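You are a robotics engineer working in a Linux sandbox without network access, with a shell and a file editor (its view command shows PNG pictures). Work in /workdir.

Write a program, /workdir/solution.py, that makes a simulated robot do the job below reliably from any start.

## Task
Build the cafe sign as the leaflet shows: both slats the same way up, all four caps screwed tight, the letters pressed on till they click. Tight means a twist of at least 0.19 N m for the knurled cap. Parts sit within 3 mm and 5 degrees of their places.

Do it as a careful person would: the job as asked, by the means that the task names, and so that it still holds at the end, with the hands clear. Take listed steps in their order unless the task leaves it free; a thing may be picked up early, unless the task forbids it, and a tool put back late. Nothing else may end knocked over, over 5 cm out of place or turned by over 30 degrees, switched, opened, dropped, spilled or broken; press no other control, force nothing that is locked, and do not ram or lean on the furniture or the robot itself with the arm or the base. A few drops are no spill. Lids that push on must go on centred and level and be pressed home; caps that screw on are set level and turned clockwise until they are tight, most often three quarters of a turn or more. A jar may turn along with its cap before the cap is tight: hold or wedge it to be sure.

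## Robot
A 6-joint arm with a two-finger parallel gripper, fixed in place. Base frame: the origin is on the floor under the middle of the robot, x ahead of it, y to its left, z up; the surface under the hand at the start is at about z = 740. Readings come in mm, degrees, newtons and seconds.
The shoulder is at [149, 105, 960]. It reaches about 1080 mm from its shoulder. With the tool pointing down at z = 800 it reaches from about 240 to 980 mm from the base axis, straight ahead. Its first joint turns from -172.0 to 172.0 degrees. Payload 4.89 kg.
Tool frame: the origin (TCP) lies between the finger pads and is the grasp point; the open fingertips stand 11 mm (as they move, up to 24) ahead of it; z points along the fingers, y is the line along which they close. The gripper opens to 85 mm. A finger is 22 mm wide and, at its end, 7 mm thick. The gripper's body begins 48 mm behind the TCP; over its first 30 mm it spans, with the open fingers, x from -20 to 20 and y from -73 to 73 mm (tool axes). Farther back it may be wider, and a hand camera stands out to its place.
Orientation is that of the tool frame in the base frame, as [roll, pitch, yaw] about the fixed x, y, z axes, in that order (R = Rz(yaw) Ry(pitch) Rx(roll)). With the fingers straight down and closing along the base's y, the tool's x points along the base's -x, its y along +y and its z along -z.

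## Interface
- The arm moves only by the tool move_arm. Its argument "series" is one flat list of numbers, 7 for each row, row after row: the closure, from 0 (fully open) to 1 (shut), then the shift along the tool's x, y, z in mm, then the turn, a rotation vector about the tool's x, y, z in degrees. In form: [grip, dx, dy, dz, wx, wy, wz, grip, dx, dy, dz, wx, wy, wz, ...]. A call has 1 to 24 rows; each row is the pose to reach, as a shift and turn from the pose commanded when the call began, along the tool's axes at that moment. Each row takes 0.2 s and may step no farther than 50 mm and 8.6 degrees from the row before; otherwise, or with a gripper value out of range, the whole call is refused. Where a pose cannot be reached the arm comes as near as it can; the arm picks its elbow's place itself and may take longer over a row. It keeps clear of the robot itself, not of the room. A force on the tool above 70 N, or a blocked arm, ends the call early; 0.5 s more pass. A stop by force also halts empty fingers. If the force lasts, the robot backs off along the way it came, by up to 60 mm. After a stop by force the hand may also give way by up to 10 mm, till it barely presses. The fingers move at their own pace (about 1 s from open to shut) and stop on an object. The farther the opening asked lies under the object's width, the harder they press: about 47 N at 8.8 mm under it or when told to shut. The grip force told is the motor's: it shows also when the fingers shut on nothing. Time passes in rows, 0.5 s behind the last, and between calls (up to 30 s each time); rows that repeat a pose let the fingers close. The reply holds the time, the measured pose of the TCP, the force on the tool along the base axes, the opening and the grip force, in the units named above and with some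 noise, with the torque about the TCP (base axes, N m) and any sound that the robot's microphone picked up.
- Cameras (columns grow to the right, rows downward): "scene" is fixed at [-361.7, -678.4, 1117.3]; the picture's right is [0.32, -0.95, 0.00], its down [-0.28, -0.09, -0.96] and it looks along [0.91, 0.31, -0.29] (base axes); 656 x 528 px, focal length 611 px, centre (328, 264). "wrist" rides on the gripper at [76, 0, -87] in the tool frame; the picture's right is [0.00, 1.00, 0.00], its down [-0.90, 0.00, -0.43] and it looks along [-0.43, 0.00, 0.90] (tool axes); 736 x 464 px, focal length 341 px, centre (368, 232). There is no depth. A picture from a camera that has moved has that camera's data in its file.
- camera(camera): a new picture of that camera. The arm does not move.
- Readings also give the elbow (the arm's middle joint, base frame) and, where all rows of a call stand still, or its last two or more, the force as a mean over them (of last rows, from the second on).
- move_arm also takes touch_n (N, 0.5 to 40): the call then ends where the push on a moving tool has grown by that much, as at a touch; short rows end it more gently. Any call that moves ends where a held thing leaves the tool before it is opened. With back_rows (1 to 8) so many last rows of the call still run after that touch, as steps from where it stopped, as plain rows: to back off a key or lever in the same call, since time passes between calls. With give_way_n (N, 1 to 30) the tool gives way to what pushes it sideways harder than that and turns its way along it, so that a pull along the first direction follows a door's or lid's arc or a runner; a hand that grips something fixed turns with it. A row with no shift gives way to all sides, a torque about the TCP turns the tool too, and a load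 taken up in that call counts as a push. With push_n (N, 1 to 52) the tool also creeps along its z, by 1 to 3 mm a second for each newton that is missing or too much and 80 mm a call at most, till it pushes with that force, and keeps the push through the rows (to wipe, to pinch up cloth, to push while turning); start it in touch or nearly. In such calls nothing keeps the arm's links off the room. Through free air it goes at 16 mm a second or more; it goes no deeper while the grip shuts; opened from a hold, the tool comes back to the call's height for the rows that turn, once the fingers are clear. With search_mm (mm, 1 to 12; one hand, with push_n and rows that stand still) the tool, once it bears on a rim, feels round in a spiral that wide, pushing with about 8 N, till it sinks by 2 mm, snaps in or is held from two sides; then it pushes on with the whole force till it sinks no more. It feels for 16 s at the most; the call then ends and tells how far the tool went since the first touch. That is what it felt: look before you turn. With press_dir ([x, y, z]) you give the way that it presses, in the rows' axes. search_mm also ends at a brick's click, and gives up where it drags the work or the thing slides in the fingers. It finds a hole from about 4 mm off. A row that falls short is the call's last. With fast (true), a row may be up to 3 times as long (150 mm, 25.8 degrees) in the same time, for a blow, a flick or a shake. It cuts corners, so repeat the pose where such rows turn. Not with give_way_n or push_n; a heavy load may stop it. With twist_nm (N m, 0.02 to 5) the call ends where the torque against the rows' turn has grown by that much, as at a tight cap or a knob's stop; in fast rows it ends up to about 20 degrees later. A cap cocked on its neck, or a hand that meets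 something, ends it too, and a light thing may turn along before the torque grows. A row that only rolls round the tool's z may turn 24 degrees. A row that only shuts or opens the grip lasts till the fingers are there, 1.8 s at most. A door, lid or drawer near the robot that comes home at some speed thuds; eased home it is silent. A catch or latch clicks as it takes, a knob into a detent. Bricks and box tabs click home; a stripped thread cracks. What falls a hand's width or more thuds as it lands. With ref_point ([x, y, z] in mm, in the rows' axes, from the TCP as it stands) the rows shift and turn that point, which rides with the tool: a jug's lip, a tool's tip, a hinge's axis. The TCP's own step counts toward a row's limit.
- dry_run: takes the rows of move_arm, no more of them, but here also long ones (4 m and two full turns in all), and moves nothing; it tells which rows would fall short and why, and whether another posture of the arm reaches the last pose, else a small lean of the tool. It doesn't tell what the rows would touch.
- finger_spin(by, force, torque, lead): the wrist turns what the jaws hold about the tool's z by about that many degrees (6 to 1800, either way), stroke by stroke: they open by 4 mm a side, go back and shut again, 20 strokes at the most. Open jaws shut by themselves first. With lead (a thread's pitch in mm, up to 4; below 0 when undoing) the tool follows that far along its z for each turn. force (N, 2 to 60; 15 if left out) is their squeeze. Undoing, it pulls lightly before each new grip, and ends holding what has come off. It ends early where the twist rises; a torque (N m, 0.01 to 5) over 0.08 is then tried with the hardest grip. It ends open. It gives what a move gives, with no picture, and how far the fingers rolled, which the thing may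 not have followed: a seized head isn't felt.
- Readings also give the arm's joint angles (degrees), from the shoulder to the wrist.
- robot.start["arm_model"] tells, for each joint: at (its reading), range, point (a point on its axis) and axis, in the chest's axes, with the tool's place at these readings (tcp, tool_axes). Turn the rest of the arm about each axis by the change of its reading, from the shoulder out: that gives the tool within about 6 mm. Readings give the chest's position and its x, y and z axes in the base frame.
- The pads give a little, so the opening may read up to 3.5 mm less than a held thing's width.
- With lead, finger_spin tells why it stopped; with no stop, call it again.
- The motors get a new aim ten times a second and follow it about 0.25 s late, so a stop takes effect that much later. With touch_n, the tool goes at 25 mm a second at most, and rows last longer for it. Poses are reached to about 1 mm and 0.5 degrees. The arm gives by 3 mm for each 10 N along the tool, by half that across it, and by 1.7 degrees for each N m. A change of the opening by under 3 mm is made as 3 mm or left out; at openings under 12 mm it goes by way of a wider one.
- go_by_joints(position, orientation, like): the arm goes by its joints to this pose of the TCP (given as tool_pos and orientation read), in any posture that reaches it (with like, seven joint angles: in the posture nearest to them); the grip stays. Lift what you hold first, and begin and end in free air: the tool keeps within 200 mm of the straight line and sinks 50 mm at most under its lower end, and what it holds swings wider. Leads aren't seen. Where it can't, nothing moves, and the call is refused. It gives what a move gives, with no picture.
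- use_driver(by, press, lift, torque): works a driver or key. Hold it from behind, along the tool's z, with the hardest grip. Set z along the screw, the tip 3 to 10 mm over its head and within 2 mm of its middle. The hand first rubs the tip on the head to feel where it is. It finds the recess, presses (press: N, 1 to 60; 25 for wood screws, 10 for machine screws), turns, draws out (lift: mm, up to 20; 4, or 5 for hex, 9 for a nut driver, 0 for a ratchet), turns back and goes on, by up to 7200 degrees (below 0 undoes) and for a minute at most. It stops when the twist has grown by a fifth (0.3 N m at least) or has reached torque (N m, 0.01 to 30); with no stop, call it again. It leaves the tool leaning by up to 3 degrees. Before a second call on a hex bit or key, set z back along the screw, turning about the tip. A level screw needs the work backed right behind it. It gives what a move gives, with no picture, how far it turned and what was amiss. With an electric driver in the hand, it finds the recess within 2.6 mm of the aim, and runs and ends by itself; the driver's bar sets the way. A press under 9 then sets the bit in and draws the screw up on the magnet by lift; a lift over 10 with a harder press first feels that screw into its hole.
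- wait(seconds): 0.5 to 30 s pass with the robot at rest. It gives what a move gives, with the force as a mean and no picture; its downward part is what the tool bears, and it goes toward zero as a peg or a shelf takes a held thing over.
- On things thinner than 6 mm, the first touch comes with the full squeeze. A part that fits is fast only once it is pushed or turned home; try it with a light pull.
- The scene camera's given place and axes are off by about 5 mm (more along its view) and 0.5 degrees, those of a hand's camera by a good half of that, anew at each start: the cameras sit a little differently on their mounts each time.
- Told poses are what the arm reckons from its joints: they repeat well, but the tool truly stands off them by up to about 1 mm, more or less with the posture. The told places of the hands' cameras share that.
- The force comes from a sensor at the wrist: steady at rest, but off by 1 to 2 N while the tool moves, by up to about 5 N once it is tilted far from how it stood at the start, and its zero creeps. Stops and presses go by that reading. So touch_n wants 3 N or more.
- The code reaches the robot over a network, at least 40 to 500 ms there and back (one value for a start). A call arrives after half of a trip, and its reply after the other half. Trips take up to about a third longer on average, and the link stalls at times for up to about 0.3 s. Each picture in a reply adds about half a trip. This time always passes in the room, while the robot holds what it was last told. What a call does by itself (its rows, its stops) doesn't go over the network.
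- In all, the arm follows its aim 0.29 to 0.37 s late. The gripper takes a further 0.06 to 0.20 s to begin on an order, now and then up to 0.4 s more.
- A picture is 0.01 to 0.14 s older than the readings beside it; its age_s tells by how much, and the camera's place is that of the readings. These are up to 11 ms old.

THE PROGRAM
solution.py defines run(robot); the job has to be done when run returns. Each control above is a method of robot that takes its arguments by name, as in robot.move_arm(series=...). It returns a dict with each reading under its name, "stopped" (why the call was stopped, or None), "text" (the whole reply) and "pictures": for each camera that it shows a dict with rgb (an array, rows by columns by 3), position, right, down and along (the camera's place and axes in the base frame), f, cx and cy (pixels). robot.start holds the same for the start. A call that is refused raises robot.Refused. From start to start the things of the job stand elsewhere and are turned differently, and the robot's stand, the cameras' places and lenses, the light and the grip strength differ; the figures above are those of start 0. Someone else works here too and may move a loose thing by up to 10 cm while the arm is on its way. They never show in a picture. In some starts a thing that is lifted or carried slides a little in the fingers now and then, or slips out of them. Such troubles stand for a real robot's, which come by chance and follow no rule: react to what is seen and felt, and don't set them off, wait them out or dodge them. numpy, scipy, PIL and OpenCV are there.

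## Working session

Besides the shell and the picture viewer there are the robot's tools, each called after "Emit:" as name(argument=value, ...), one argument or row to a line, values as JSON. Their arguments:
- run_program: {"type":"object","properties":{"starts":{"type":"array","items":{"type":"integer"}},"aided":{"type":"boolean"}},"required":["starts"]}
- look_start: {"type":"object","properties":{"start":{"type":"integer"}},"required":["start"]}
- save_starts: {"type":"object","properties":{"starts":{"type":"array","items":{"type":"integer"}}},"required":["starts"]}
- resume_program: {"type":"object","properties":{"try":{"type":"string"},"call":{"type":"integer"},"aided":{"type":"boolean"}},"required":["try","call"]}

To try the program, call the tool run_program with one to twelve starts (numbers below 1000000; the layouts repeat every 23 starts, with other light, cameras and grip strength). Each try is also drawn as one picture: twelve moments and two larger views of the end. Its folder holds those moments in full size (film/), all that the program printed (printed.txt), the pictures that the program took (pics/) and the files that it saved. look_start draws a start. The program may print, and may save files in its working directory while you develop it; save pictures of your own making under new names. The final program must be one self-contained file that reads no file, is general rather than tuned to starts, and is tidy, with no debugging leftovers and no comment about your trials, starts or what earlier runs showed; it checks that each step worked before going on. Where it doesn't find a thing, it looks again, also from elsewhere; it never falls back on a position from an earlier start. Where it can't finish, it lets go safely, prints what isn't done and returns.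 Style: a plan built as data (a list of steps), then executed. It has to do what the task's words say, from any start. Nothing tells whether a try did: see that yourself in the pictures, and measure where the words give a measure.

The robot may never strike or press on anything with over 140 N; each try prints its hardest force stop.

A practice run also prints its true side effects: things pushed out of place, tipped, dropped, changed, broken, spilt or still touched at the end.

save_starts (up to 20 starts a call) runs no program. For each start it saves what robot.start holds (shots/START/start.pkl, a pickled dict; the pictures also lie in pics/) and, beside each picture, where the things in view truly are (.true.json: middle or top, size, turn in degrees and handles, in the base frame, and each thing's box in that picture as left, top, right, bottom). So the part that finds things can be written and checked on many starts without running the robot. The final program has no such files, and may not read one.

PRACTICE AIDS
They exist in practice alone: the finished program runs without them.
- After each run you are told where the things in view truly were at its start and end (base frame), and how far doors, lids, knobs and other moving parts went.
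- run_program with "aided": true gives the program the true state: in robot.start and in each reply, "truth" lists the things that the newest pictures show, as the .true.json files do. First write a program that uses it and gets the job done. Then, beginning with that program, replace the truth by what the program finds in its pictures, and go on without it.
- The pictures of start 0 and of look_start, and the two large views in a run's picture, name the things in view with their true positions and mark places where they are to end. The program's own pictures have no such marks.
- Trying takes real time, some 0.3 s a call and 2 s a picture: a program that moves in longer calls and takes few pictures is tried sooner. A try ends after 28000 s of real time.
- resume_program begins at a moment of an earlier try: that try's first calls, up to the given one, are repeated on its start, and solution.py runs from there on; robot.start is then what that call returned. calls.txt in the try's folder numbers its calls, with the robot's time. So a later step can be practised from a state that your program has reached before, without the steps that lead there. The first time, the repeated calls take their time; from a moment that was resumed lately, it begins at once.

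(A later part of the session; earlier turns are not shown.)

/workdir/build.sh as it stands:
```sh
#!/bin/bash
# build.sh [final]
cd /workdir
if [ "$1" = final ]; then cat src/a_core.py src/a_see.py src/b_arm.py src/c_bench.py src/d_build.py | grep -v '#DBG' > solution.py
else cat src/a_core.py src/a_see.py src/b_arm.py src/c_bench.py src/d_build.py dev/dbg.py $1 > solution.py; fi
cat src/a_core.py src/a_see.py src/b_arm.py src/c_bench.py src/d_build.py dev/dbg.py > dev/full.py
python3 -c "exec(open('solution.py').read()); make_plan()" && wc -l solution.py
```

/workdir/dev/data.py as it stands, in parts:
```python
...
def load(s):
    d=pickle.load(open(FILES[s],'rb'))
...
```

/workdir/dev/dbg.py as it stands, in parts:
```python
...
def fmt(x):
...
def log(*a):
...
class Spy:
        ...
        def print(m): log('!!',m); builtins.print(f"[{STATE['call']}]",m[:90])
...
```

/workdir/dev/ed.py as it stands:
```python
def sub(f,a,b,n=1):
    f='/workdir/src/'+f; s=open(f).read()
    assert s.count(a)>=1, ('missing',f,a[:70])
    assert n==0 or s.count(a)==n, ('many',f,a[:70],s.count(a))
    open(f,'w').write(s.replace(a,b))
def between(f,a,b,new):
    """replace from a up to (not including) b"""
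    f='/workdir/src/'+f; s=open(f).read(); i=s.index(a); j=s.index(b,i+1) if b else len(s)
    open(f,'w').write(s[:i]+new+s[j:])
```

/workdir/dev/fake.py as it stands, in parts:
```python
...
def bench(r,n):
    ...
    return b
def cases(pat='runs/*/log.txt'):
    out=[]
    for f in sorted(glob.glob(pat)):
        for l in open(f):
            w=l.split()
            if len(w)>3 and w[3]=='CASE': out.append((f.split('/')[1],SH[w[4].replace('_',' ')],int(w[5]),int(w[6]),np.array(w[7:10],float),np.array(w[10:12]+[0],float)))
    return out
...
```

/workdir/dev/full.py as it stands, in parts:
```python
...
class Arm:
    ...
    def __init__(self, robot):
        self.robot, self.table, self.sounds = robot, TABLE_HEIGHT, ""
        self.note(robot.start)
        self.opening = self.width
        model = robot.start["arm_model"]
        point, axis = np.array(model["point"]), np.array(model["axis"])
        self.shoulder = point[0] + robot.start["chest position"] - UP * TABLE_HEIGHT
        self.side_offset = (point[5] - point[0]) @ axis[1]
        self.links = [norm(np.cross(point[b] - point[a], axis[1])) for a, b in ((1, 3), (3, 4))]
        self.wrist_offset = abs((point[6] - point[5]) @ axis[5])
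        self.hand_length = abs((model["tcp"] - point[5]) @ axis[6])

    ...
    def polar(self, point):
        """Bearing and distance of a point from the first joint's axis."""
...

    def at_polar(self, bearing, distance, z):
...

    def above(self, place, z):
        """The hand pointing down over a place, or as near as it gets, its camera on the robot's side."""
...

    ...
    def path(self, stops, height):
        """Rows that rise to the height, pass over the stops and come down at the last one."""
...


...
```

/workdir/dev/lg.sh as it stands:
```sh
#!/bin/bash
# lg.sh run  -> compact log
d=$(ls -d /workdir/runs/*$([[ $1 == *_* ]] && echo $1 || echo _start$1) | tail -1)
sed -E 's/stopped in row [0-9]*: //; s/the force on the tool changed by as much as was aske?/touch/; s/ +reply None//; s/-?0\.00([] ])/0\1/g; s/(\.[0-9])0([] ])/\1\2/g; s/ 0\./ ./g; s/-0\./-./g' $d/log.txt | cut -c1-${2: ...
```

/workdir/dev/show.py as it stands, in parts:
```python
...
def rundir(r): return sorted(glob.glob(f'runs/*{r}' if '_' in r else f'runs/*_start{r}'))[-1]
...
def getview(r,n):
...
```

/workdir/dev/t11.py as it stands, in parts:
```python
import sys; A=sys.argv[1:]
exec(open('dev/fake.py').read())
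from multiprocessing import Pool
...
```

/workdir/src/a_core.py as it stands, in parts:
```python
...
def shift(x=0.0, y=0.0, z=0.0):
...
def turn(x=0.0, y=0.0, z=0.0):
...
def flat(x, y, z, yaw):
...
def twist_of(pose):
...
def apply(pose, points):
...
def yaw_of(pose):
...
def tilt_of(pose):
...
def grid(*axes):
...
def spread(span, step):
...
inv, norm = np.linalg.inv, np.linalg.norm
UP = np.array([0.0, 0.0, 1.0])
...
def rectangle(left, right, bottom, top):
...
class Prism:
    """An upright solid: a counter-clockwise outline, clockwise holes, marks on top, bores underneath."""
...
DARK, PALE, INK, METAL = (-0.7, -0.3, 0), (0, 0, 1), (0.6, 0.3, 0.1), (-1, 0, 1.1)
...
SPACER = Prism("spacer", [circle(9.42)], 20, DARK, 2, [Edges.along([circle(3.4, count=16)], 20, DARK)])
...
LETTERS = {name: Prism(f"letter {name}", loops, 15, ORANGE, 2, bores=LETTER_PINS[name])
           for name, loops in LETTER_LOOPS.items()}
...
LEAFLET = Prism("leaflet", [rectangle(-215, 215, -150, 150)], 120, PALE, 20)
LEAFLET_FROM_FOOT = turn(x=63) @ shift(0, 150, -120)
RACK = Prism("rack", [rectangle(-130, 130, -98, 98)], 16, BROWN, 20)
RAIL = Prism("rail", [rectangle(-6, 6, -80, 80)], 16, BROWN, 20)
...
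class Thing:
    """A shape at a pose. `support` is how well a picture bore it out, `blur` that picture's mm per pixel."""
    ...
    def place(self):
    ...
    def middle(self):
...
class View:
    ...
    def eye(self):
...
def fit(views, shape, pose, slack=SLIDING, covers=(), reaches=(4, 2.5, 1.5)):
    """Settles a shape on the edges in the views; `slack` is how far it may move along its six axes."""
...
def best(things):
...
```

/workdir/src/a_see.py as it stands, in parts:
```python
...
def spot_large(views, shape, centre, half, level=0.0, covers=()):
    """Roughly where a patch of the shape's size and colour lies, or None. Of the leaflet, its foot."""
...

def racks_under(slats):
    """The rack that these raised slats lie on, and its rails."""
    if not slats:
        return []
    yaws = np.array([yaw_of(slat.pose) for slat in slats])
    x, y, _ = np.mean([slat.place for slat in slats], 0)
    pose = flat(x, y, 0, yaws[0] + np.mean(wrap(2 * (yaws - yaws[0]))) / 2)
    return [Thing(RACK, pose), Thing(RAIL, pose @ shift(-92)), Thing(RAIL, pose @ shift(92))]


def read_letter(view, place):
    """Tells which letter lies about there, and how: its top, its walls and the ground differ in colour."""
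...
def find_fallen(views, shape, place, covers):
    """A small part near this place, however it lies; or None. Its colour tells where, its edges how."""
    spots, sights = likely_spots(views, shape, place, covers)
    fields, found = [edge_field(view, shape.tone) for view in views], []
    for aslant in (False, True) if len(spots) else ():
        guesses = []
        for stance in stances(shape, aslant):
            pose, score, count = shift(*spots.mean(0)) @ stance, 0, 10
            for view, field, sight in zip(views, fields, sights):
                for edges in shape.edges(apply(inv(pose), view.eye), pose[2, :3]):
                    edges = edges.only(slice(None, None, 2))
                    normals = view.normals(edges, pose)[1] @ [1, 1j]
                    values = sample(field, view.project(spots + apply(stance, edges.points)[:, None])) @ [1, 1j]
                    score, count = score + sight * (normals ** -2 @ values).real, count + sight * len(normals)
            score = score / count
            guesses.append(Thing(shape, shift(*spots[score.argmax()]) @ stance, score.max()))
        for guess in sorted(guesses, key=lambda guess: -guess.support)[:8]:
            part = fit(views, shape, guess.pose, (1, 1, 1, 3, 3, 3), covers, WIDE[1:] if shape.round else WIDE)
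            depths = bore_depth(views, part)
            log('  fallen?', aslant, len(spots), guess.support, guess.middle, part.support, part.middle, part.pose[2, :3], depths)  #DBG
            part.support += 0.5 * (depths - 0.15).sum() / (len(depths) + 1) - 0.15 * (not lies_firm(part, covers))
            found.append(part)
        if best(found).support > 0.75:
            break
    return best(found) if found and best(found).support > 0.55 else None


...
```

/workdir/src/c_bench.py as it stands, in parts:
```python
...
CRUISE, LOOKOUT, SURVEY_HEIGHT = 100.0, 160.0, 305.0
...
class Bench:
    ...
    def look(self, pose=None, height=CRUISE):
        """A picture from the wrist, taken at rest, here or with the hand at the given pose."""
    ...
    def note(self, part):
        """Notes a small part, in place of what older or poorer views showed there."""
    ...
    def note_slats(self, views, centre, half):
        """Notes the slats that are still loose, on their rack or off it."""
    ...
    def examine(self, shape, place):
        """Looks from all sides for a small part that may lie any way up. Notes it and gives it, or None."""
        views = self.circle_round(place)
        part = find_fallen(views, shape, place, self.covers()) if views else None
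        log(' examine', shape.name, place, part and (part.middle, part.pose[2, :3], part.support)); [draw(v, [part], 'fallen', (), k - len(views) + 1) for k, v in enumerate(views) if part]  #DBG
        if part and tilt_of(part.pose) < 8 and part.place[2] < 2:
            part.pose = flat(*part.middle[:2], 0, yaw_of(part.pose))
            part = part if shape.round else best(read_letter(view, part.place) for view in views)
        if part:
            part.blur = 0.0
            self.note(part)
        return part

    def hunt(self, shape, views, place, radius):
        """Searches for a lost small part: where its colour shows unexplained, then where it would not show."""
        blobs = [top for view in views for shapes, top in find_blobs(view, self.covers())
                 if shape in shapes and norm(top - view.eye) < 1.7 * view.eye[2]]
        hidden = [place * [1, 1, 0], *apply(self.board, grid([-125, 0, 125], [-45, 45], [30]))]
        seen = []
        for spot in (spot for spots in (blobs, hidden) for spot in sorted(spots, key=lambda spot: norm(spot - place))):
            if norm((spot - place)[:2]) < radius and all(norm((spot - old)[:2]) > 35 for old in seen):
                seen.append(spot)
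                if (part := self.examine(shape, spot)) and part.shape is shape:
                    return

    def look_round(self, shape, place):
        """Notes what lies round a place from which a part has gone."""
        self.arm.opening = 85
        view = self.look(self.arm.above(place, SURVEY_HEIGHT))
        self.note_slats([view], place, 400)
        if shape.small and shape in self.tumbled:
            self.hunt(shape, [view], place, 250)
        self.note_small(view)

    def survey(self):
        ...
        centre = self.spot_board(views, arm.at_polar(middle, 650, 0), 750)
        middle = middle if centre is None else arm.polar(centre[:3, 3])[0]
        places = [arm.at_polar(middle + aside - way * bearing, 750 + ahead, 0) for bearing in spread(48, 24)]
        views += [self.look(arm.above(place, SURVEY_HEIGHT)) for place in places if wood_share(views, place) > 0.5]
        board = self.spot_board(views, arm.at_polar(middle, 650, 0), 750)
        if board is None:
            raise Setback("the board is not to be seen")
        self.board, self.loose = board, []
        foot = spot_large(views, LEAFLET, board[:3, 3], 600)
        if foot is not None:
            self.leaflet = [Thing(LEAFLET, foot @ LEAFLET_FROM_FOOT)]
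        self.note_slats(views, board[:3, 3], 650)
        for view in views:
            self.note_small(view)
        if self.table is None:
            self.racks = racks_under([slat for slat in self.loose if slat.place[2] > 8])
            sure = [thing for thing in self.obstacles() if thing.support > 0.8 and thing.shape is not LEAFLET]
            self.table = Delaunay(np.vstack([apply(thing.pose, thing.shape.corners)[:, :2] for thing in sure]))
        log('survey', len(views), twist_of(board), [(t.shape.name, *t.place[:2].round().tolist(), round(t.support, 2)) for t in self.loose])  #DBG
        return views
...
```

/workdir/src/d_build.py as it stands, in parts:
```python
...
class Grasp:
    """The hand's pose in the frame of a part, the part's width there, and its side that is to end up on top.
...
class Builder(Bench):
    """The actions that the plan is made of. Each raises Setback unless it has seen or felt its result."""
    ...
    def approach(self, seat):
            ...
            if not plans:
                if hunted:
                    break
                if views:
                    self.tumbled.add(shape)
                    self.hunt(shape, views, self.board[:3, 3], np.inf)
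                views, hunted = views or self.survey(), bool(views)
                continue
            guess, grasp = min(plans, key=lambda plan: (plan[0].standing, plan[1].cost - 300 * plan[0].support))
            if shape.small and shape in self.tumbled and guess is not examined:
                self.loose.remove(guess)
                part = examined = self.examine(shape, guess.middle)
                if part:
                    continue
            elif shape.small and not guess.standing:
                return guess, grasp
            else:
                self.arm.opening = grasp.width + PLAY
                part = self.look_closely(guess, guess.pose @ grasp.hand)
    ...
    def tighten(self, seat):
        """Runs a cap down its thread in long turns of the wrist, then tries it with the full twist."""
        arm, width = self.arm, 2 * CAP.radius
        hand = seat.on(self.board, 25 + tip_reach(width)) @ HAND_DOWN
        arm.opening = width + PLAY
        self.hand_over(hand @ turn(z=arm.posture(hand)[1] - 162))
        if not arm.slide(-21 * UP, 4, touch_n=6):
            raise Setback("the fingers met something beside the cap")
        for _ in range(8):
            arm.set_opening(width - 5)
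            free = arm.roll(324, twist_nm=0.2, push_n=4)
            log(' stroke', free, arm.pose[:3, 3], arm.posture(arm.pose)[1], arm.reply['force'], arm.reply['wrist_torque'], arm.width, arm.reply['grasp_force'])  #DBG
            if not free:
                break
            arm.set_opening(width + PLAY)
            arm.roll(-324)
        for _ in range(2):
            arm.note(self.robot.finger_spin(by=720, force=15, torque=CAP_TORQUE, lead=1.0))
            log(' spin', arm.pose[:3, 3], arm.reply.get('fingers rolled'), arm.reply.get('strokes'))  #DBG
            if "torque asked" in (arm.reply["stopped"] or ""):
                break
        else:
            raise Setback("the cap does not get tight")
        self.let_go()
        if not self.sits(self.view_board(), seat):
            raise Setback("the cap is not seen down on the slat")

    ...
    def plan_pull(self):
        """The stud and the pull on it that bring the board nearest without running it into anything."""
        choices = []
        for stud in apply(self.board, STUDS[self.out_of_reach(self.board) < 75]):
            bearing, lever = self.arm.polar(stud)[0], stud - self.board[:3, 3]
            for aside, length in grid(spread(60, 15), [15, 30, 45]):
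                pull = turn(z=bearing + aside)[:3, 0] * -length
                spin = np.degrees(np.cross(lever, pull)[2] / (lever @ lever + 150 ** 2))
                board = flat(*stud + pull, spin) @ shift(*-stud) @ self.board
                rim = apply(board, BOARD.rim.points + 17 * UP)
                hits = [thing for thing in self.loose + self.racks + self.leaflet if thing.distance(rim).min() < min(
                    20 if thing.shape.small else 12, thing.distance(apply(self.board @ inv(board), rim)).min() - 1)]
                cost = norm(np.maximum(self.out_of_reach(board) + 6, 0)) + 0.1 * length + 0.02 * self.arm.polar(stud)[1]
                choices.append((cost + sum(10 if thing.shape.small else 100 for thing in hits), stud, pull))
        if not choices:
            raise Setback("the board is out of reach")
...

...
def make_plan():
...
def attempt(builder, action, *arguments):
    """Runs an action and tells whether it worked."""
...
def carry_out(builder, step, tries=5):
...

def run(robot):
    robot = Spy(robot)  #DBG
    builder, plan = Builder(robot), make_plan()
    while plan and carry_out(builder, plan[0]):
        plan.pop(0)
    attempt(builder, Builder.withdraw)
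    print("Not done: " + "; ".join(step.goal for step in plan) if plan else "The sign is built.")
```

View /workdir/dev/a.jpg

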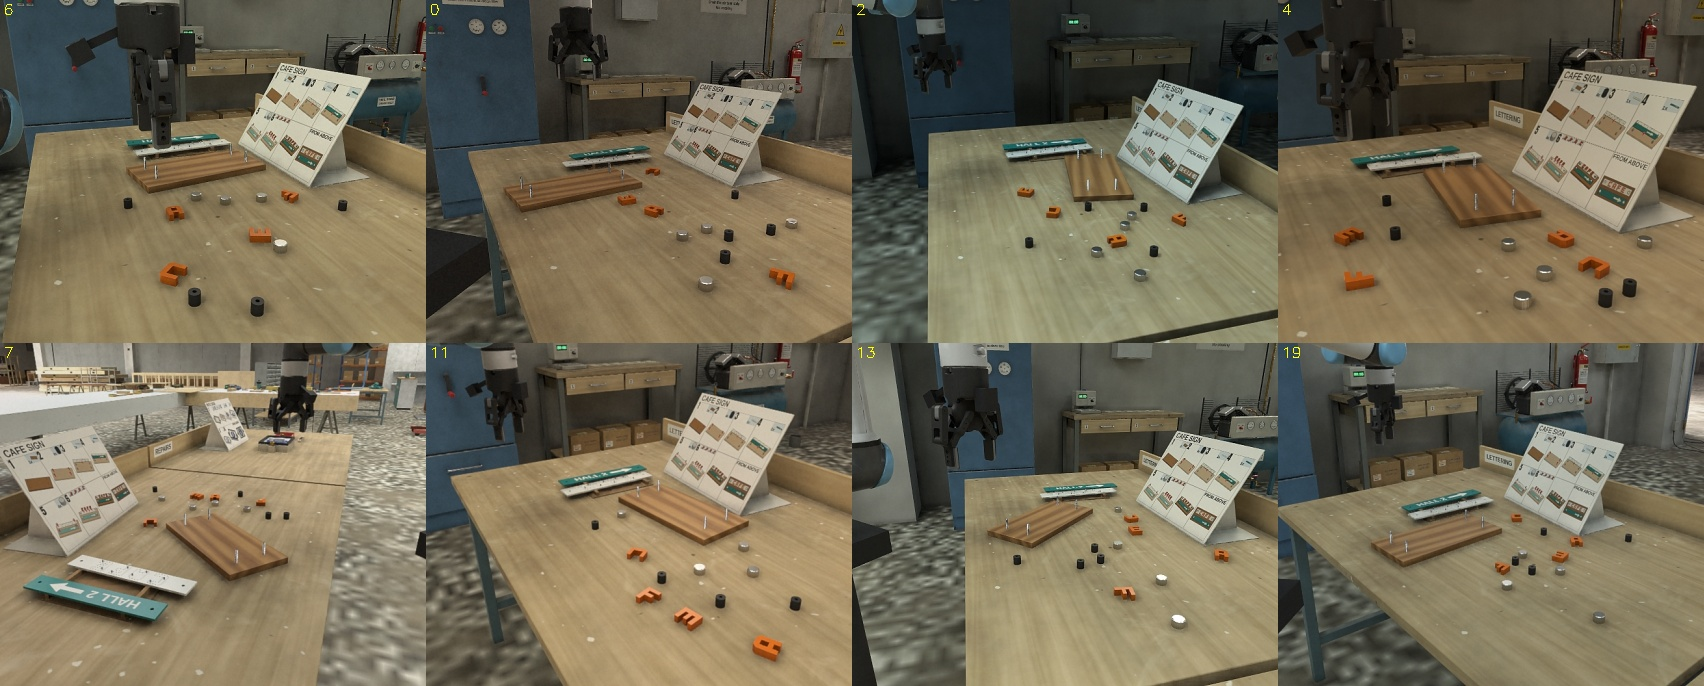

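```bash
cd /workdir && export OMP_NUM_THREADS=1 OPENBLAS_NUM_THREADS=1; ls dev; cat > /tmp/e.py <<'E'
exec(open('/workdir/dev/ed.py').read())
sub('a_see.py','best(found).support > 0.55 else','best(found).support > 0.62 else')
sub('c_bench.py','''        hidden = [place * [1, 1, 0]''','''        blobs = [top for top in blobs if sum(25 < norm(top - other) < 90 for other in blobs) < 2]
        hidden = [place * [1, 1, 0]''')
sub('c_bench.py','''        self.arm.opening = 85
        view = self.look(self.arm.above(place, SURVEY_HEIGHT))
        self.note_slats([view], place, 400)
''','''        arm, (bearing, distance) = self.arm, self.arm.polar(place)
        arm.opening = 85
        view = self.look(arm.above(arm.at_polar(bearing, distance - 60, 0), SURVEY_HEIGHT))
        self.note_slats([view], place, 400)
''')
E
python3 /tmp/e.py; for r in 016_start3:474,486 016_start5:203,212 016_start10:95,104; do echo $r; sed -n "${r#*:}p" runs/${r%:*}/calls.txt | cut -c1-70; done
```

```text
C.pkl
R0.pkl
R1.pkl
a.jpg
a.png
b.png
base.py
cal1.py
cal2.py
collect.py
data.py
dbg.py
ed.py
fake.py
full.py
lay.py
lay0.png
lay1.png
lg.sh
m_scene_0.jpg
m_scene_12.jpg
m_scene_18.jpg
m_scene_6.jpg
m_wrist_0.jpg
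m_wrist_12.jpg
m_wrist_18.jpg
m_wrist_6.jpg
mont.py
o0.txt
o1.txt
proto.py
show.py
t1.py
t10.py
t11.py
t2.py
t3.py
t4.py
t5.py
t6.py
t7.py
t8.py
t9.py
tile.py
v.py
016_start3:474,486
474 989.3 s move_arm
475 990.6 s wait
476 991.0 s camera
477 993.1 s move_arm
478 994.9 s wait
479 996.5 s move_arm
480 997.6 s move_arm
481 1000.4 s move_arm
482 1001.7 s wait
483 1002.1 s camera
484 1006.1 s move_arm
485 1007.4 s wait
486 1007.8 s camera
016_start5:203,212
203 393.9 s wait
204 394.3 s camera
205 396.6 s move_arm
206 398.5 s wait
207 400.4 s move_arm
208 401.6 s move_arm
209 404.2 s move_arm
210 405.6 s wait
211 406.0 s camera
212 410.1 s move_arm
016_start10:95,104
95 162.1 s wait
96 162.2 s camera
97 164.2 s move_arm
98 165.8 s wait
99 167.2 s move_arm
100 168.2 s move_arm
101 170.6 s move_arm
102 171.6 s wait
103 171.7 s camera
104 177.2 s move_arm
```

```bash
cd /workdir && export OMP_NUM_THREADS=1 OPENBLAS_NUM_THREADS=1; cat > dev/mkresume.py <<'E'
"""mkresume.py run:call:nsteps[:mode] ...   mode f = part has just fallen (default), n = plain"""
import sys; A=sys.argv[1:]
exec(open('dev/fake.py').read())
import base64,re
S=[]
for a in A:
    r,call,n,*m=a.split(':'); lines=open(rundir(r)+'/log.txt').read().splitlines()
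    calls=open(rundir(r)+'/calls.txt').read().splitlines()[:int(call)]
    pic=sum('camera' in c for c in calls); b=bench(r,pic); d=getview(r,pic).d
    cal=[l for l in lines if l.split()[3]=='cal'][-1]; level=float(re.findall(r'(\S+)\]',cal)[0])
    seats=list({st.arguments[0]:0 for st in make_plan() if st.arguments})
    T=lambda L:[(t.shape.name,t.pose.tolist()) for t in L]
    S.append(dict(t=float(calls[-1].split()[1]),model=b.robot.start['arm_model'],chest=list(b.robot.start['chest position']),table=740+level,board=b.board.tolist(),camera=b.camera.tolist(),gain=np.array(b.gain).tolist(),loose=T(b.loose),leaflet=T(b.leaflet),racks=T(b.racks),hull=b.table.points[np.unique(b.table.convex_hull)].tolist(),fitted=[seats.index(s) for s in b.fitted],n=int(n),mode=(m or ['f'])[0]))
open('dev/resume.py','w').write('\nSTATES='+repr(S).replace('array(','np.array(')+'''
def run(robot):
    t=robot.wait(seconds=0.5); s=min(STATES,key=lambda s:abs(s['t']-t['time_s']))
    start=dict(t); start['arm_model']=s['model']; start['chest position']=s['chest']
    start['pictures']={c:robot.camera(camera=c)['pictures'][c] for c in ('wrist','scene')}
    robot=Spy(robot); robot.start=start; b=Builder(robot); plan=make_plan()
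    SH={x.name:x for x in [v for v in globals().values() if isinstance(v,Prism)]+list(LETTERS.values())}
    seats=list({st.arguments[0]:0 for st in plan if st.arguments})
    b.arm.table=s['table']; b.arm.note(start); b.board,b.camera,b.gain=(np.array(s[k]) for k in ('board','camera','gain'))
    b.loose,b.leaflet,b.racks=([Thing(SH[k],np.array(p),1.0,1.0) for k,p in s[key]] for key in ('loose','leaflet','racks'))
    b.table=Delaunay(s['hull']); b.fitted=[seats[i] for i in s['fitted']]; b.surveys=1
    plan=plan[next(i for i,st in enumerate(plan) if st.arguments and st.arguments[0] not in b.fitted):][:s['n']]
    if s['mode']=='f':
        b.seat=plan[0].arguments[0]; b.held=Thing(b.seat.shape,np.eye(4)); b.grasp=Grasp(np.eye(4),200,UP,0); attempt(b,Builder.recover)
    while plan and carry_out(b,plan[0],3): plan.pop(0)
    attempt(b,Builder.withdraw); print('left %d'%len(plan))
''')
E
./build.sh && python3 dev/mkresume.py 016_start3:477:2 016_start5:205:2 016_start10:97:1 && ./build.sh dev/resume.py
```

```text
1687 solution.py
1704 solution.py
```

Emit:
resume_program(
  try="016_start10",
  call=97,
)

```text
start 10: the program ran to its end; ended at 1088 s after 451 calls; force stops 0; side effects: none; picture: runs/018_start10/film.png
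truly, at the start (base frame, mm): sign backboard middle [360.0, 486.0, 766.0], turned -152.0 degrees; sign spacer middle [571.0, 623.0, 750.0], turned -14.0 degrees; sign spacer middle [621.0, 345.0, 750.0], turned -77.0 degrees; sign spacer middle [489.0, 319.0, 750.0], turned 78.0 degrees; sign spacer middle [561.0, 319.0, 750.0], turned 87.0 degrees; teal arrow slat middle [224.0, 830.0, 758.0], turned 42.0 degrees; white letter slat middle [267.0, 762.0, 761.0], turned 44.0 degrees; knurled cap middle [473.0, 241.0, 748.0], turned 156.0 degrees; knurled cap middle [676.0, 158.0, 748.0], turned -123.0 degrees; knurled cap middle [702.0, 269.0, 748.0], turned -177.0 degrees; knurled cap middle [509.0, 399.0, 748.0], turned -109.0 degrees; raised f letter middle [417.0, 193.0, 747.0], turned -35.0 degrees; raised e letter middle [616.0, 276.0, 747.0], turned -32.0 degrees; raised c letter middle [632.0, 553.0, 747.0], turned 65.0 degrees; raised a letter middle [731.0, 562.0, 747.0], turned -162.0 degrees
truly, at the end (base frame, mm): sign backboard middle [359.0, 485.0, 766.0], turned -151.0 degrees; sign spacer middle [581.0, 645.0, 750.0], turned 161.0 degrees; sign spacer middle [458.0, 585.0, 768.0], turned -113.0 degrees; sign spacer middle [379.0, 306.0, 750.0], turned -127.0 degrees; sign spacer middle [222.0, 455.0, 768.0], turned 96.0 degrees; teal arrow slat middle [224.0, 830.0, 758.0], turned 42.0 degrees; white letter slat middle [267.0, 762.0, 761.0], turned 44.0 degrees; knurled cap middle [473.0, 241.0, 748.0], turned 156.0 degrees; knurled cap middle [676.0, 158.0, 748.0], turned -123.0 degrees; knurled cap middle [702.0, 269.0, 748.0], turned -177.0 degrees; knurled cap middle [509.0, 399.0, 748.0], turned -109.0 degrees; raised f letter middle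 [417.0, 193.0, 747.0], turned -35.0 degrees; raised e letter middle [616.0, 276.0, 747.0], turned -32.0 degrees; raised c letter middle [632.0, 553.0, 747.0], turned 65.0 degrees; raised a letter middle [731.0, 562.0, 747.0], turned -162.0 degrees
[235] Setback: the spacer can't be held the way that its seat needs
[386] Setback: the spacer can't be held the way that its seat needs
[429] Setback: the arm was stopped on its way (stopped in row 6: the held thing left the tool; t
[448] left 1
```

```bash
cd /workdir && dev/lg.sh 018_start10 190 | grep -v -E " (spin|way) " | head -42
```

```text
6 174s p1 spot teal slat .40
6 174s p1 spot teal slat .39
6 174s p1 spot white slat .85
6 174s p1 spot white slat .69
18 196s p5   fallen? False 88 .45 [380.9 309.37 10] 1.0 [382.04 310.29 9.26] [1.0 0 -.02] []
18 196s p5   fallen? False 88 .43 [380.9 309.37 10] 1.0 [382.06 310.25 9.2] [1.0 0 .01] []
18 196s p5   fallen? False 88 .4 [380.9 309.37 10] .7 [382.12 310.54 9.53] [-.02 .03 -1.0] []
18 196s p5   fallen? False 88 .38 [380.9 309.37 7.0] 1.0 [382.07 310.24 9.18] [1.0 0 0] []
18 196s p5   fallen? False 88 .35 [383.9 309.37 7.0] .68 [382.24 310.02 8.77] [1.0 0 -.03] []
18 196s p5   fallen? False 88 .34 [383.9 309.37 7.0] 1.0 [382.06 310.29 9.14] [1.0 0 .02] []
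18 196s p5   fallen? False 88 .33 [380.9 309.37 7.0] .85 [382.01 310.42 9.17] [1.0 0 .03] []
18 196s p5   fallen? False 88 .31 [380.9 309.37 10] .54 [382.07 310.08 9.83] [0.01 -.06 1.0] []
18 196s p5  examine spacer [380.9 309.37 15.0] [[382.06 310.25 9.2] [1.0 0 .01] 1.0]
18 196s p5 STEP put a spacer on the lower left stud
31 223s p9   fallen? False 82 .53 [382.06 310.25 10] 1.0 [382.09 310.13 9.27] [1.0 0 -.01] []
31 223s p9   fallen? False 82 .52 [382.06 310.25 10] 1.0 [382.09 310.16 9.24] [1.0 0 0] []
31 223s p9   fallen? False 82 .45 [382.06 310.25 10] .73 [382.09 310.01 9.36] [0 -.02 -1.0] []
31 223s p9   fallen? False 82 .39 [382.06 310.25 7.0] 1.0 [382.11 310.13 9.18] [1.0 0 .01] []
31 223s p9   fallen? False 82 .37 [382.06 310.25 7.0] 1.0 [382.06 310.17 9.2] [1.0 0 0] []
31 223s p9   fallen? False 82 .35 [382.06 310.25 10] .51 [382.15 310.05 9.54] [-.01 -.01 1.0] []
31 223s p9   fallen? False 82 .34 [382.06 310.25 7.0] 1.0 [382.07 310.13 9.18] [1.0 0 .01] []
31 223s p9   fallen? False 82 .33 [382.06 310.25 7.0] 1.0 [382.11 310.17 9.2] [1.0 0 0] []
31 223s p9  examine spacer [382.06 310.25 9.2] [[382.09 310.13 9.27] [1.0 0 -.01] 1.0]
37 239s p10  gripped 30.45 17.3 40.1 [0.18 -.29 .17] 1.0 [370.47 -135.05]
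39 248s p10 touch [416.5 315.0 765.6] [-2.5 -.2 .4] [0.06 -.13 -.14] 17.30
39 248s p10  set down [0.57 -.1 .93 .25 .2 -.23] [398.69 325.62 0] 60.20
52 270s p14   fallen? False 78 .54 [569.74 622.68 10] 1.0 [571.14 622.54 10.73] [0 0 -1.0] []
52 270s p14   fallen? False 78 .48 [569.74 622.68 10] 1.0 [571.13 622.54 10.72] [0 0 1.0] []
52 270s p14   fallen? False 78 .36 [569.74 622.68 10] .5 [570.82 622.35 9.77] [1.0 0 -.03] []
52 270s p14   fallen? False 78 .36 [572.74 622.68 10] .48 [572.26 622.6 8.91] [1.0 0 .04] []
52 270s p14   fallen? False 78 .36 [572.74 622.68 10] .5 [571.43 622.09 10.11] [1.0 0 -.02] []
52 270s p14   fallen? False 78 .36 [569.74 622.68 10] .46 [570.73 622.39 9.97] [1.0 0 -.01] []
52 270s p14   fallen? False 78 .35 [569.74 622.68 10] .5 [570.58 622.31 9.87] [1.0 0 0] []
52 270s p14   fallen? False 78 .35 [572.74 622.68 10] .53 [571.41 621.87 10.16] [1.0 0 .01] []
52 270s p14  examine spacer [566.74 625.68 10] [[571.14 622.54 10.73] [0 0 -1.0] 1.0]
58 283s p15  gripped 30.14 18.4 39.8 [0.11 .3 -.15] 1.0 [238.08 -11.47]
60 292s p15 touch [575.8 635.9 764.5] [-2.9 -.4 .5] [0.07 -.16 -.17] 18.40
60 292s p15  set down [-.13 .26 -.14 -.08 .04 -.05] [567.35 640.62 9.4] 60.00
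73 314s p19   fallen? False 84 .52 [555.69 642.62 10] .97 [555.85 643.29 9.31] [1.0 0 -.01] []
73 314s p19   fallen? False 84 .52 [555.69 642.62 10] .96 [555.88 643.26 9.32] [1.0 0 -.01] []
73 314s p19   fallen? False 84 .4 [555.69 642.62 7.0] .96 [555.86 643.32 9.23] [1.0 0 0] []
73 314s p19   fallen? False 84 .39 [555.69 642.62 7.0] .96 [555.87 643.23 9.23] [1.0 0 0] []
```

```bash
cd /workdir && dev/lg.sh 018_start10 150 | grep -E " (examine|set down|gripped|!!|gap|STEP)" | sed -n '5,70p' | cut -d' ' -f1,4- | grep -v gripped
```

```text
39  set down [0.57 -.1 .93 .25 .2 -.23] [398.69 325.62 0] 60.20
52  examine spacer [566.74 625.68 10] [[571.14 622.54 10.73] [0 0 -1.0] 1.0]
60  set down [-.13 .26 -.14 -.08 .04 -.05] [567.35 640.62 9.4] 60.00
73  examine spacer [558.69 645.62 9.4] [[555.85 643.29 9.31] [1.0 0 -.01] .97]
81  set down [1.04 -.31 .56 -.2 0 -.25] [558.69 645.62 0] 60.00
94  examine spacer [489.13 318.51 10] None
109  examine spacer [489.13 318.51 0] None
122  examine spacer [380.16 446.07 30] None
135  examine spacer [490.01 505.73 30] None
148  examine spacer [270.32 386.42 30] None
161  examine spacer [398.69 325.62 10] [[397.94 325.63 10.69] [0 0 -1.0] 1.0]
169  set down [-.1 .3 .93 .11 -.06 -.1] [387.35 300.62 9.4] 60.00
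182  examine spacer [378.69 305.62 9.4] [[375.54 304.98 9.17] [1.0 0 .01] .97]
190  set down [0.43 -.11 .84 -.24 -.1 -.02] [378.69 305.62 0] 37.40
203  examine spacer [558.69 645.62 10] [[558.9 645.36 10.66] [0 0 -1.0] 1.0]
213  set down [-.8 -.09 .23 -.02 .11 .2] [565.12 637.96 9.41] 60.10
226  examine spacer [558.69 645.62 9.41] [[556.92 646.43 9.12] [1.0 0 -.01] .97]
234  set down [0.34 -.22 .7 0 .1 0] [558.69 645.62 0] 60.10
235 !! Setback: the spacer can't be held the way that its seat needs
238 STEP put a spacer on the lower left stud
250  examine spacer [558.69 645.62 10] [[558.76 645.16 10.86] [0 0 -1.0] 1.0]
258  set down [-.45 .68 .1 .01 -.11 .2] [565.12 637.96 9.41] 59.90
271  examine spacer [558.69 645.62 9.41] [[557.47 646.7 9.36] [1.0 0 0] .97]
279  set down [0.48 .15 .33 -.05 .2 .19] [558.69 645.62 0] 60.20
292  examine spacer [558.69 645.62 10] [[557.93 646.18 10.7] [0 0 -1.0] 1.0]
300  set down [0.39 .12 -.14 .06 .41 -.05] [565.12 637.96 9.41] 60.40
313  examine spacer [558.69 645.62 9.41] [[557.53 646.52 9.31] [1.0 0 -.01] .97]
323  set down [-.53 .35 -.24 .2 0 -.25] [558.69 645.62 0] 60.00
336  examine spacer [558.69 645.62 10] [[557.74 646.42 10.65] [0 0 -1.0] 1.0]
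344  set down [0.06 .57 -.37 -.07 .03 -.1] [565.12 637.96 9.41] 60.00
357  examine spacer [558.69 645.62 9.41] [[558.64 646.95 9.39] [1.0 0 -.01] .97]
365  set down [0.02 -.66 -.29 0 .4 -.1] [578.69 645.62 0] 30.40
378  examine spacer [578.69 645.62 10] [[579.31 646.33 10.74] [0 .01 -1.0] 1.0]
385  set down [-.05 1.08 .34 -.25 .29 .1] [572.26 653.28 9.42] 59.80
386 !! Setback: the spacer can't be held the way that its seat needs
389 STEP put a spacer on the lower left stud
402  examine spacer [578.69 645.62 9.42] [[577.73 644.05 9.24] [1.0 0 -.01] .97]
410  set down [-.27 -.66 .2 .16 .1 .18] [578.69 645.62 0] 37.60
423  examine spacer [578.69 645.62 10] [[580.1 645.64 10.56] [0 .01 -1.0] 1.0]
429 !! Setback: the arm was stopped on its way (the held thing left the tool; the commanded pose is now the measured one)
447  examine spacer [581.37 646.86 15.0] [[581.56 644.99 10.61] [0 0 -1.0] 1.0]
448 !! left 1
```

```bash
cd /workdir && export OMP_NUM_THREADS=1 OPENBLAS_NUM_THREADS=1; cat > /tmp/e.py <<'E'
exec(open('/workdir/dev/ed.py').read())
between('c_bench.py','''        if part and tilt_of(part.pose) < 8''','''    def hunt(''','''        if part is None:
            return None
        if shape is SPACER and part.pose[:3, 2] @ (self.arm.shoulder - part.middle) < 0:
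            part.pose = part.pose @ shift(z=shape.height) @ turn(x=180)
        if tilt_of(part.pose) < 8 and part.place[2] < 2:
            part.pose = flat(*part.middle[:2], 0, yaw_of(part.pose))
            part = part if shape.round else best(read_letter(view, part.place) for view in views)
        part.blur = 0.0
        self.note(part)
        return part

''')
s=open('/workdir/src/a_see.py').read()
import re
s=re.sub(r"            log\('  fallen\?'.*\n","",s); open('/workdir/src/a_see.py','w').write(s)
s=open('/workdir/dev/mkresume.py').read()
s=s.replace("    cal=[","    b.loose=[t for t in b.loose if norm((t.place-d['tool'][:3,3])[:2])>20 or d['width']>60]\n    cal=[")
open('/workdir/dev/mkresume.py','w').write(s)
E
python3 /tmp/e.py; ./build.sh && python3 dev/mkresume.py 016_start3:477:2 016_start5:205:2 016_start10:97:1 && ./build.sh dev/resume.py
```

```text
1689 solution.py
1706 solution.py
```

Emit:
resume_program(
  try="016_start5",
  call=205,
)

```text
start 5: the program ran to its end; ended at 836 s after 190 calls; force stops 0; side effects: none; picture: runs/019_start5/film.png
truly, at the start (base frame, mm): sign backboard middle [599.0, 202.0, 766.0], turned -9.0 degrees; sign spacer middle [555.0, -285.0, 750.0], turned 44.0 degrees; sign spacer middle [868.0, 88.0, 750.0], turned -124.0 degrees; sign spacer middle [923.0, 9.0, 750.0], turned -170.0 degrees; sign spacer middle [608.0, 33.0, 750.0], turned 62.0 degrees; teal arrow slat middle [701.0, 546.0, 758.0], turned -3.0 degrees; white letter slat middle [725.0, 460.0, 761.0], turned -2.0 degrees; knurled cap middle [690.0, -143.0, 748.0], turned -9.0 degrees; knurled cap middle [516.0, 2.0, 748.0], turned 114.0 degrees; knurled cap middle [640.0, -54.0, 748.0], turned 4.0 degrees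; knurled cap middle [953.0, -39.0, 748.0], turned -21.0 degrees; raised f letter middle [670.0, 47.0, 747.0], turned 87.0 degrees; raised e letter middle [744.0, -66.0, 747.0], turned 153.0 degrees; raised c letter middle [800.0, 49.0, 747.0], turned -138.0 degrees; raised a letter middle [522.0, -185.0, 747.0], turned 95.0 degrees
truly, at the end (base frame, mm): sign backboard middle [597.0, 202.0, 766.0], turned -9.0 degrees; sign spacer middle [458.0, 183.0, 768.0], turned 119.0 degrees; sign spacer middle [737.0, 220.0, 768.0], turned -179.0 degrees; sign spacer middle [724.0, 141.0, 768.0], turned -133.0 degrees; sign spacer middle [471.0, 263.0, 768.0], turned 60.0 degrees; teal arrow slat middle [592.0, 162.0, 780.0], turned -9.0 degrees; white letter slat middle [604.0, 242.0, 783.0], turned -9.0 degrees; knurled cap middle [690.0, -143.0, 748.0], turned -9.0 degrees; knurled cap middle [516.0, 2.0, 748.0], turned 114.0 degrees; knurled cap middle [470.0, 263.0, 791.0], turned 6.0 degrees; knurled cap middle [876.0, -17.0, 748.0], turned 135.0 degrees; raised f letter middle [670.0, 47.0, 747.0], turned 87.0 degrees; raised e letter middle [744.0, -66.0, 747.0], turned 153.0 degrees; raised c letter middle [800.0, 49.0, 747.0], turned -138.0 degrees; raised a letter middle [522.0, -185.0, 747.0], turned 95.0 degrees
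[187] left 0
```

Emit:
resume_program(
  try="016_start3",
  call=477,
)

```text
start 3: the program ran to its end; ended at 1170 s after 87 calls; force stops 0; side effects: none; picture: runs/020_start3/film.png
truly, at the start (base frame, mm): sign backboard middle [639.0, 96.0, 766.0], turned -95.0 degrees; sign spacer middle [812.0, -54.0, 750.0], turned -131.0 degrees; sign spacer middle [498.0, -82.0, 750.0], turned -5.0 degrees; sign spacer middle [543.0, -260.0, 750.0], turned 168.0 degrees; sign spacer middle [713.0, -210.0, 750.0], turned -73.0 degrees; teal arrow slat middle [700.0, 444.0, 758.0], turned 2.0 degrees; white letter slat middle [707.0, 361.0, 761.0], turned 4.0 degrees; knurled cap middle [518.0, -392.0, 748.0], turned 132.0 degrees; knurled cap middle [428.0, -125.0, 748.0], turned -53.0 degrees; knurled cap middle [936.0, -135.0, 748.0], turned 90.0 degrees; knurled cap middle [567.0, -320.0, 748.0], turned -130.0 degrees; raised f letter middle [627.0, -398.0, 747.0], turned -176.0 degrees; raised e letter middle [780.0, 78.0, 747.0], turned 54.0 degrees; raised c letter middle [855.0, 42.0, 747.0], turned -153.0 degrees; raised a letter middle [819.0, -249.0, 747.0], turned 93.0 degrees; sign leaflet middle [1002.0, 151.0, 873.0], turned -88.0 degrees
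truly, at the end (base frame, mm): sign backboard middle [638.0, 97.0, 766.0], turned -95.0 degrees; sign spacer middle [587.0, -35.0, 768.0], turned -126.0 degrees; sign spacer middle [666.0, -41.0, 768.0], turned 61.0 degrees; teal arrow slat middle [599.0, 101.0, 780.0], turned -95.0 degrees; white letter slat middle [678.0, 93.0, 783.0], turned -95.0 degrees; knurled cap middle [587.0, -34.0, 791.0], turned -177.0 degrees; knurled cap middle [689.0, 228.0, 791.0], turned -126.0 degrees; knurled cap middle [667.0, -41.0, 791.0], turned 100.0 degrees; knurled cap middle [610.0, 235.0, 791.0], turned -93.0 degrees; raised f letter middle [627.0, -398.0, 747.0], turned -176.0 degrees; raised e letter middle [780.0, 78.0, 747.0], turned 54.0 degrees; raised c letter middle [685.0, 168.0, 790.0], turned -95.0 degrees; raised a letter middle [680.0, 118.0, 790.0], turned -95.0 degrees
[84] left 0
```

```bash
cd /workdir && export OMP_NUM_THREADS=1 OPENBLAS_NUM_THREADS=1; for r in 019_start5 020_start3; do dev/lg.sh $r 140 | grep -E " (examine|set down|gripped|!!|gap|STEP|approach|detour)" | cut -d' ' -f1,3-; done
```

```text
18 p5  examine cap [930.02 52.32 15.0] [[930.09 54.35 7.46] [0 0 -1.0] 1.14]
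18 p5 STEP set a cap on the upper left stud
31 p9  examine cap [930.09 54.35 7.46] [[930.19 54.46 7.32] [0 0 -1.0] 1.13]
38 p10  gripped 30.09 24.8 40.8 [0.01 -.04 .05] 1.0 [166.56 37.05]
41 p10  set down [-.26 -.05 .48 .16 -.09 .05] [876.62 -25.38 12.47] 60.00
54 p14  examine cap [876.62 -17.38 12.47] [[874.61 -17.26 11.76] [1.0 0 -.03] .96]
60 p15  gripped 31.46 24.5 40.8 [0.33 .25 -.11] 1.0 [108.34 -87.25]
62 p15  set down [-.44 -.44 .24 0 -.2 .1] [876.62 -17.38 0] 59.80
75 p19  examine cap [876.62 -17.38 8.0] [[876.29 -16.64 7.75] [0.02 -.02 1.0] .92]
88 p23  examine cap [640.23 -53.55 8.0] [[639.94 -53.81 7.8] [-.01 -.02 1.0] .94]
101 p27  examine cap [518.61 2.49 8.0] [[515.8 2.26 7.79] [0 -.02 1.0] .89]
114 p31  examine cap [692.54 -144.31 8.0] [[689.45 -143.08 7.64] [-.01 -.02 1.0] .92]
127 p35  examine cap [639.94 -53.81 8.0] [[640.18 -53.75 7.81] [0 -.02 1.0] .94]
130 p36  approach cap [640.18 -53.75 0] 0 [[cap [0.19 .25 0] .96]]
135 p37  gripped 0 24.8 40.9 [-.41 .08 0] 1.0 [348.16 -1.57]
144 p38  gap 3.84 [0.2 -.4 1.2] [0.04 .03 -.01]
148 p39 STEP screw the upper left cap tight
187 p41 !! left 0
18 p5  examine letter A [802.85 -204.48 15.0] [[799.05 -204.1 19.69] [0 1.0 0] 1.07]
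18 p5 STEP set the letter A on its pins
31 p9  examine letter A [799.05 -204.1 19.69] [[799.04 -204.19 19.58] [0 1.0 0] 1.09]
38 p10  gripped 45.04 32.0 43.0 [-.14 -.46 .34] 1.0 [297.15 47.49]
40 p10  set down [-.1 .88 -.73 -.1 .21 .39] [777.84 -202.49 0] 45.10
53 p14  examine letter A [777.84 -202.49 7.5] [[778.0 -204.31 7.25] [0 0 1.0] .99]
56 p15  approach letter A [777.96 -204.51 0] 0 [[letter A [0.21 .06 0] .99]]
63 p16  gripped 0 40 42.2 [0.29 .07 -.03] 1.0 [182.08 26.4]
76 p17  gap 1.02 [-.7 .9 1.2] [-.13 -.12 .03]
83 p18 STEP press the letter A till it clicks
84 p18 !! left 0
```

```bash
cd /workdir && export OMP_NUM_THREADS=1 OPENBLAS_NUM_THREADS=1; cat > /tmp/t.py <<'E'
exec(open('dev/fake.py').read())
import json,os
log=lambda *a:None
SHEET=Prism('sheet',[rectangle(-210,210,-148.5,148.5)],1,PALE,10)
def one(r):
    n=int(r.split('start')[1])%23
    T=[t for f in glob.glob(f'shots/{n}/pics/*.true.json') for t in (lambda j:j if isinstance(j,list) else j.get('things',[]))(json.load(open(f))) if 'sign leaflet' in t['name']]
    L=[l for l in open(f'runs/{r}/log.txt') if ' survey ' in l]
    if not L: return
    k=int(L[0].split()[2][1:]); V=[getview(r,i) for i in range(1,k+1)]
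    for v in V[:3]: v.rgb*=V[-1].d['gain']
    t=time.time(); foot=spot_large(V,LEAFLET,getview(r,k+1).d['board'][:3,3],600)
    if foot is None: return r+' none'
    p0=foot@turn(x=63)@shift(0,150,-1)
    s=best(fit(V,SHEET,p0@shift(x),(10,2,3,0.3,1,1),reaches=(10,6,3)) for x in spread(45,15))
    c=np.array(T[0]['centre'])-[0,0,740] if T else None
    return f"{r} {fmt(twist_of(inv(p0)@s.pose).round(1))} s{s.support:.2f} "+(f"true x {apply(inv(p0),c)[0]:.0f}->{apply(inv(s.pose),c)[0]:.0f}" if T else '')+f' {time.time()-t:.0f}s'
from multiprocessing import Pool
cv2.setNumThreads(1)
rs=[os.path.basename(os.path.dirname(f)) for f in sorted(glob.glob('runs/01[4-7]*/views.pkl'))]
for o in Pool(2).map(one,rs): print(o)
E
python3 /tmp/t.py 2>&1 | sed -E 's/(\.[0-9])0/\1/g'
```

```text
015_start1 [-7.1 2.8 4.9 -0.6 0.6 0.5] s0.82  1s
015_start11 [3.7 0.9 4.2 -0.0 -0.6 0.1] s0.85  1s
016_start10 [-19.1 -1.3 -3.1 0.1 -1.2 1.0] s0.51  1s
016_start11 [4.2 0.9 4.0 -0.0 -0.7 0.1] s0.86  1s
016_start15 [2.4 2.9 4.7 -0.5 0.5 0.0] s0.78  1s
016_start3 [26.8 6.7 6.3 -0.7 -0.4 -0.2] s0.9 true x 29->2 1s
016_start5 [1.6 1.9 2.4 -1.2 1.0 0.0] s0.81  1s
016_start6 [-1.2 -0.8 -3.4 -0.9 0.7 0.0] s0.85  1s
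017_start26 [22.1 0.9 2.1 -0.4 1.8 0.3] s0.59 true x 20->-1 1s
017_start29 [5.6 3.7 -0.0 -0.5 0.2 -0.4] s0.76  1s
017_start33 [-50.4 3.2 8.4 -0.2 -0.1 0.2] s0.83  1s
017_start38 [-2.7 3.3 3.3 -0.4 0.5 0.4] s0.86  1s
017_start39 [2.5 0.0 0.8 -0.1 -1.4 0.6] s0.91  1s
017_start47 [2.7 -1.1 -6.3 -0.3 -1.1 -0.6] s0.86  1s
```

```bash
cd /workdir && export OMP_NUM_THREADS=1 OPENBLAS_NUM_THREADS=1; cat > /tmp/e.py <<'E'
exec(open('/workdir/dev/ed.py').read())
sub('a_core.py','''LEAFLET_FROM_FOOT = turn(x=63) @ shift(0, 150, -120)
''','''LEAFLET_PAGE = Prism("page", [rectangle(-210, 210, -148.5, 148.5)], 1, PALE, 10)
''')
sub('a_see.py','''def racks_under(''','''def find_leaflet(views, near):
    """The leaning leaflet, as a box that takes in its stand; in a list, which is empty if none is seen."""
    foot = spot_large(views, LEAFLET, near, 600)
    if foot is None:
        return []
    rough = foot @ turn(x=63) @ shift(y=150)
    page = best(fit(views, LEAFLET_PAGE, rough @ shift(x), (10, 2, 3, 0.3, 1, 1), reaches=(10, 6, 3))
                for x in spread(75, 15))
    log('leaflet', twist_of(inv(rough) @ page.pose), page.support)  #DBG
    return [Thing(LEAFLET, (page.pose if page.support > 0.45 else rough) @ shift(z=-LEAFLET.height))]


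def racks_under(''')
sub('c_bench.py','''        foot = spot_large(views, LEAFLET, board[:3, 3], 600)
        if foot is not None:
            self.leaflet = [Thing(LEAFLET, foot @ LEAFLET_FROM_FOOT)]
''','''        self.leaflet = find_leaflet(views, board[:3, 3]) or self.leaflet
''')
sub('d_build.py','''            guess, grasp = min(plans, key=lambda plan: (plan[0].standing, plan[1].cost - 300 * plan[0].support))
''','''            guess, grasp = min(plans, key=lambda plan: (
                plan[0] is not examined, plan[0].standing, plan[1].cost - 300 * plan[0].support))
''')
sub('d_build.py','grid(spread(60, 15), [15, 30, 45])','grid(spread(60, 15), [15, 30])')
sub('d_build.py','20 if thing.shape.small else 12','20 if thing.shape.small else 15')
sub('d_build.py','''        for _ in range(8):
            if self.out_of_reach''','''        for _ in range(12):
            if self.out_of_reach''')
E
python3 /tmp/e.py; ./build.sh; python3 -c "print([(n,n%23) for n in (48,57,53,65,59,67,55,50,70,77,81,83)])"
```

```text
1700 solution.py
[(48, 2), (57, 11), (53, 7), (65, 19), (59, 13), (67, 21), (55, 9), (50, 4), (70, 1), (77, 8), (81, 12), (83, 14)]
```

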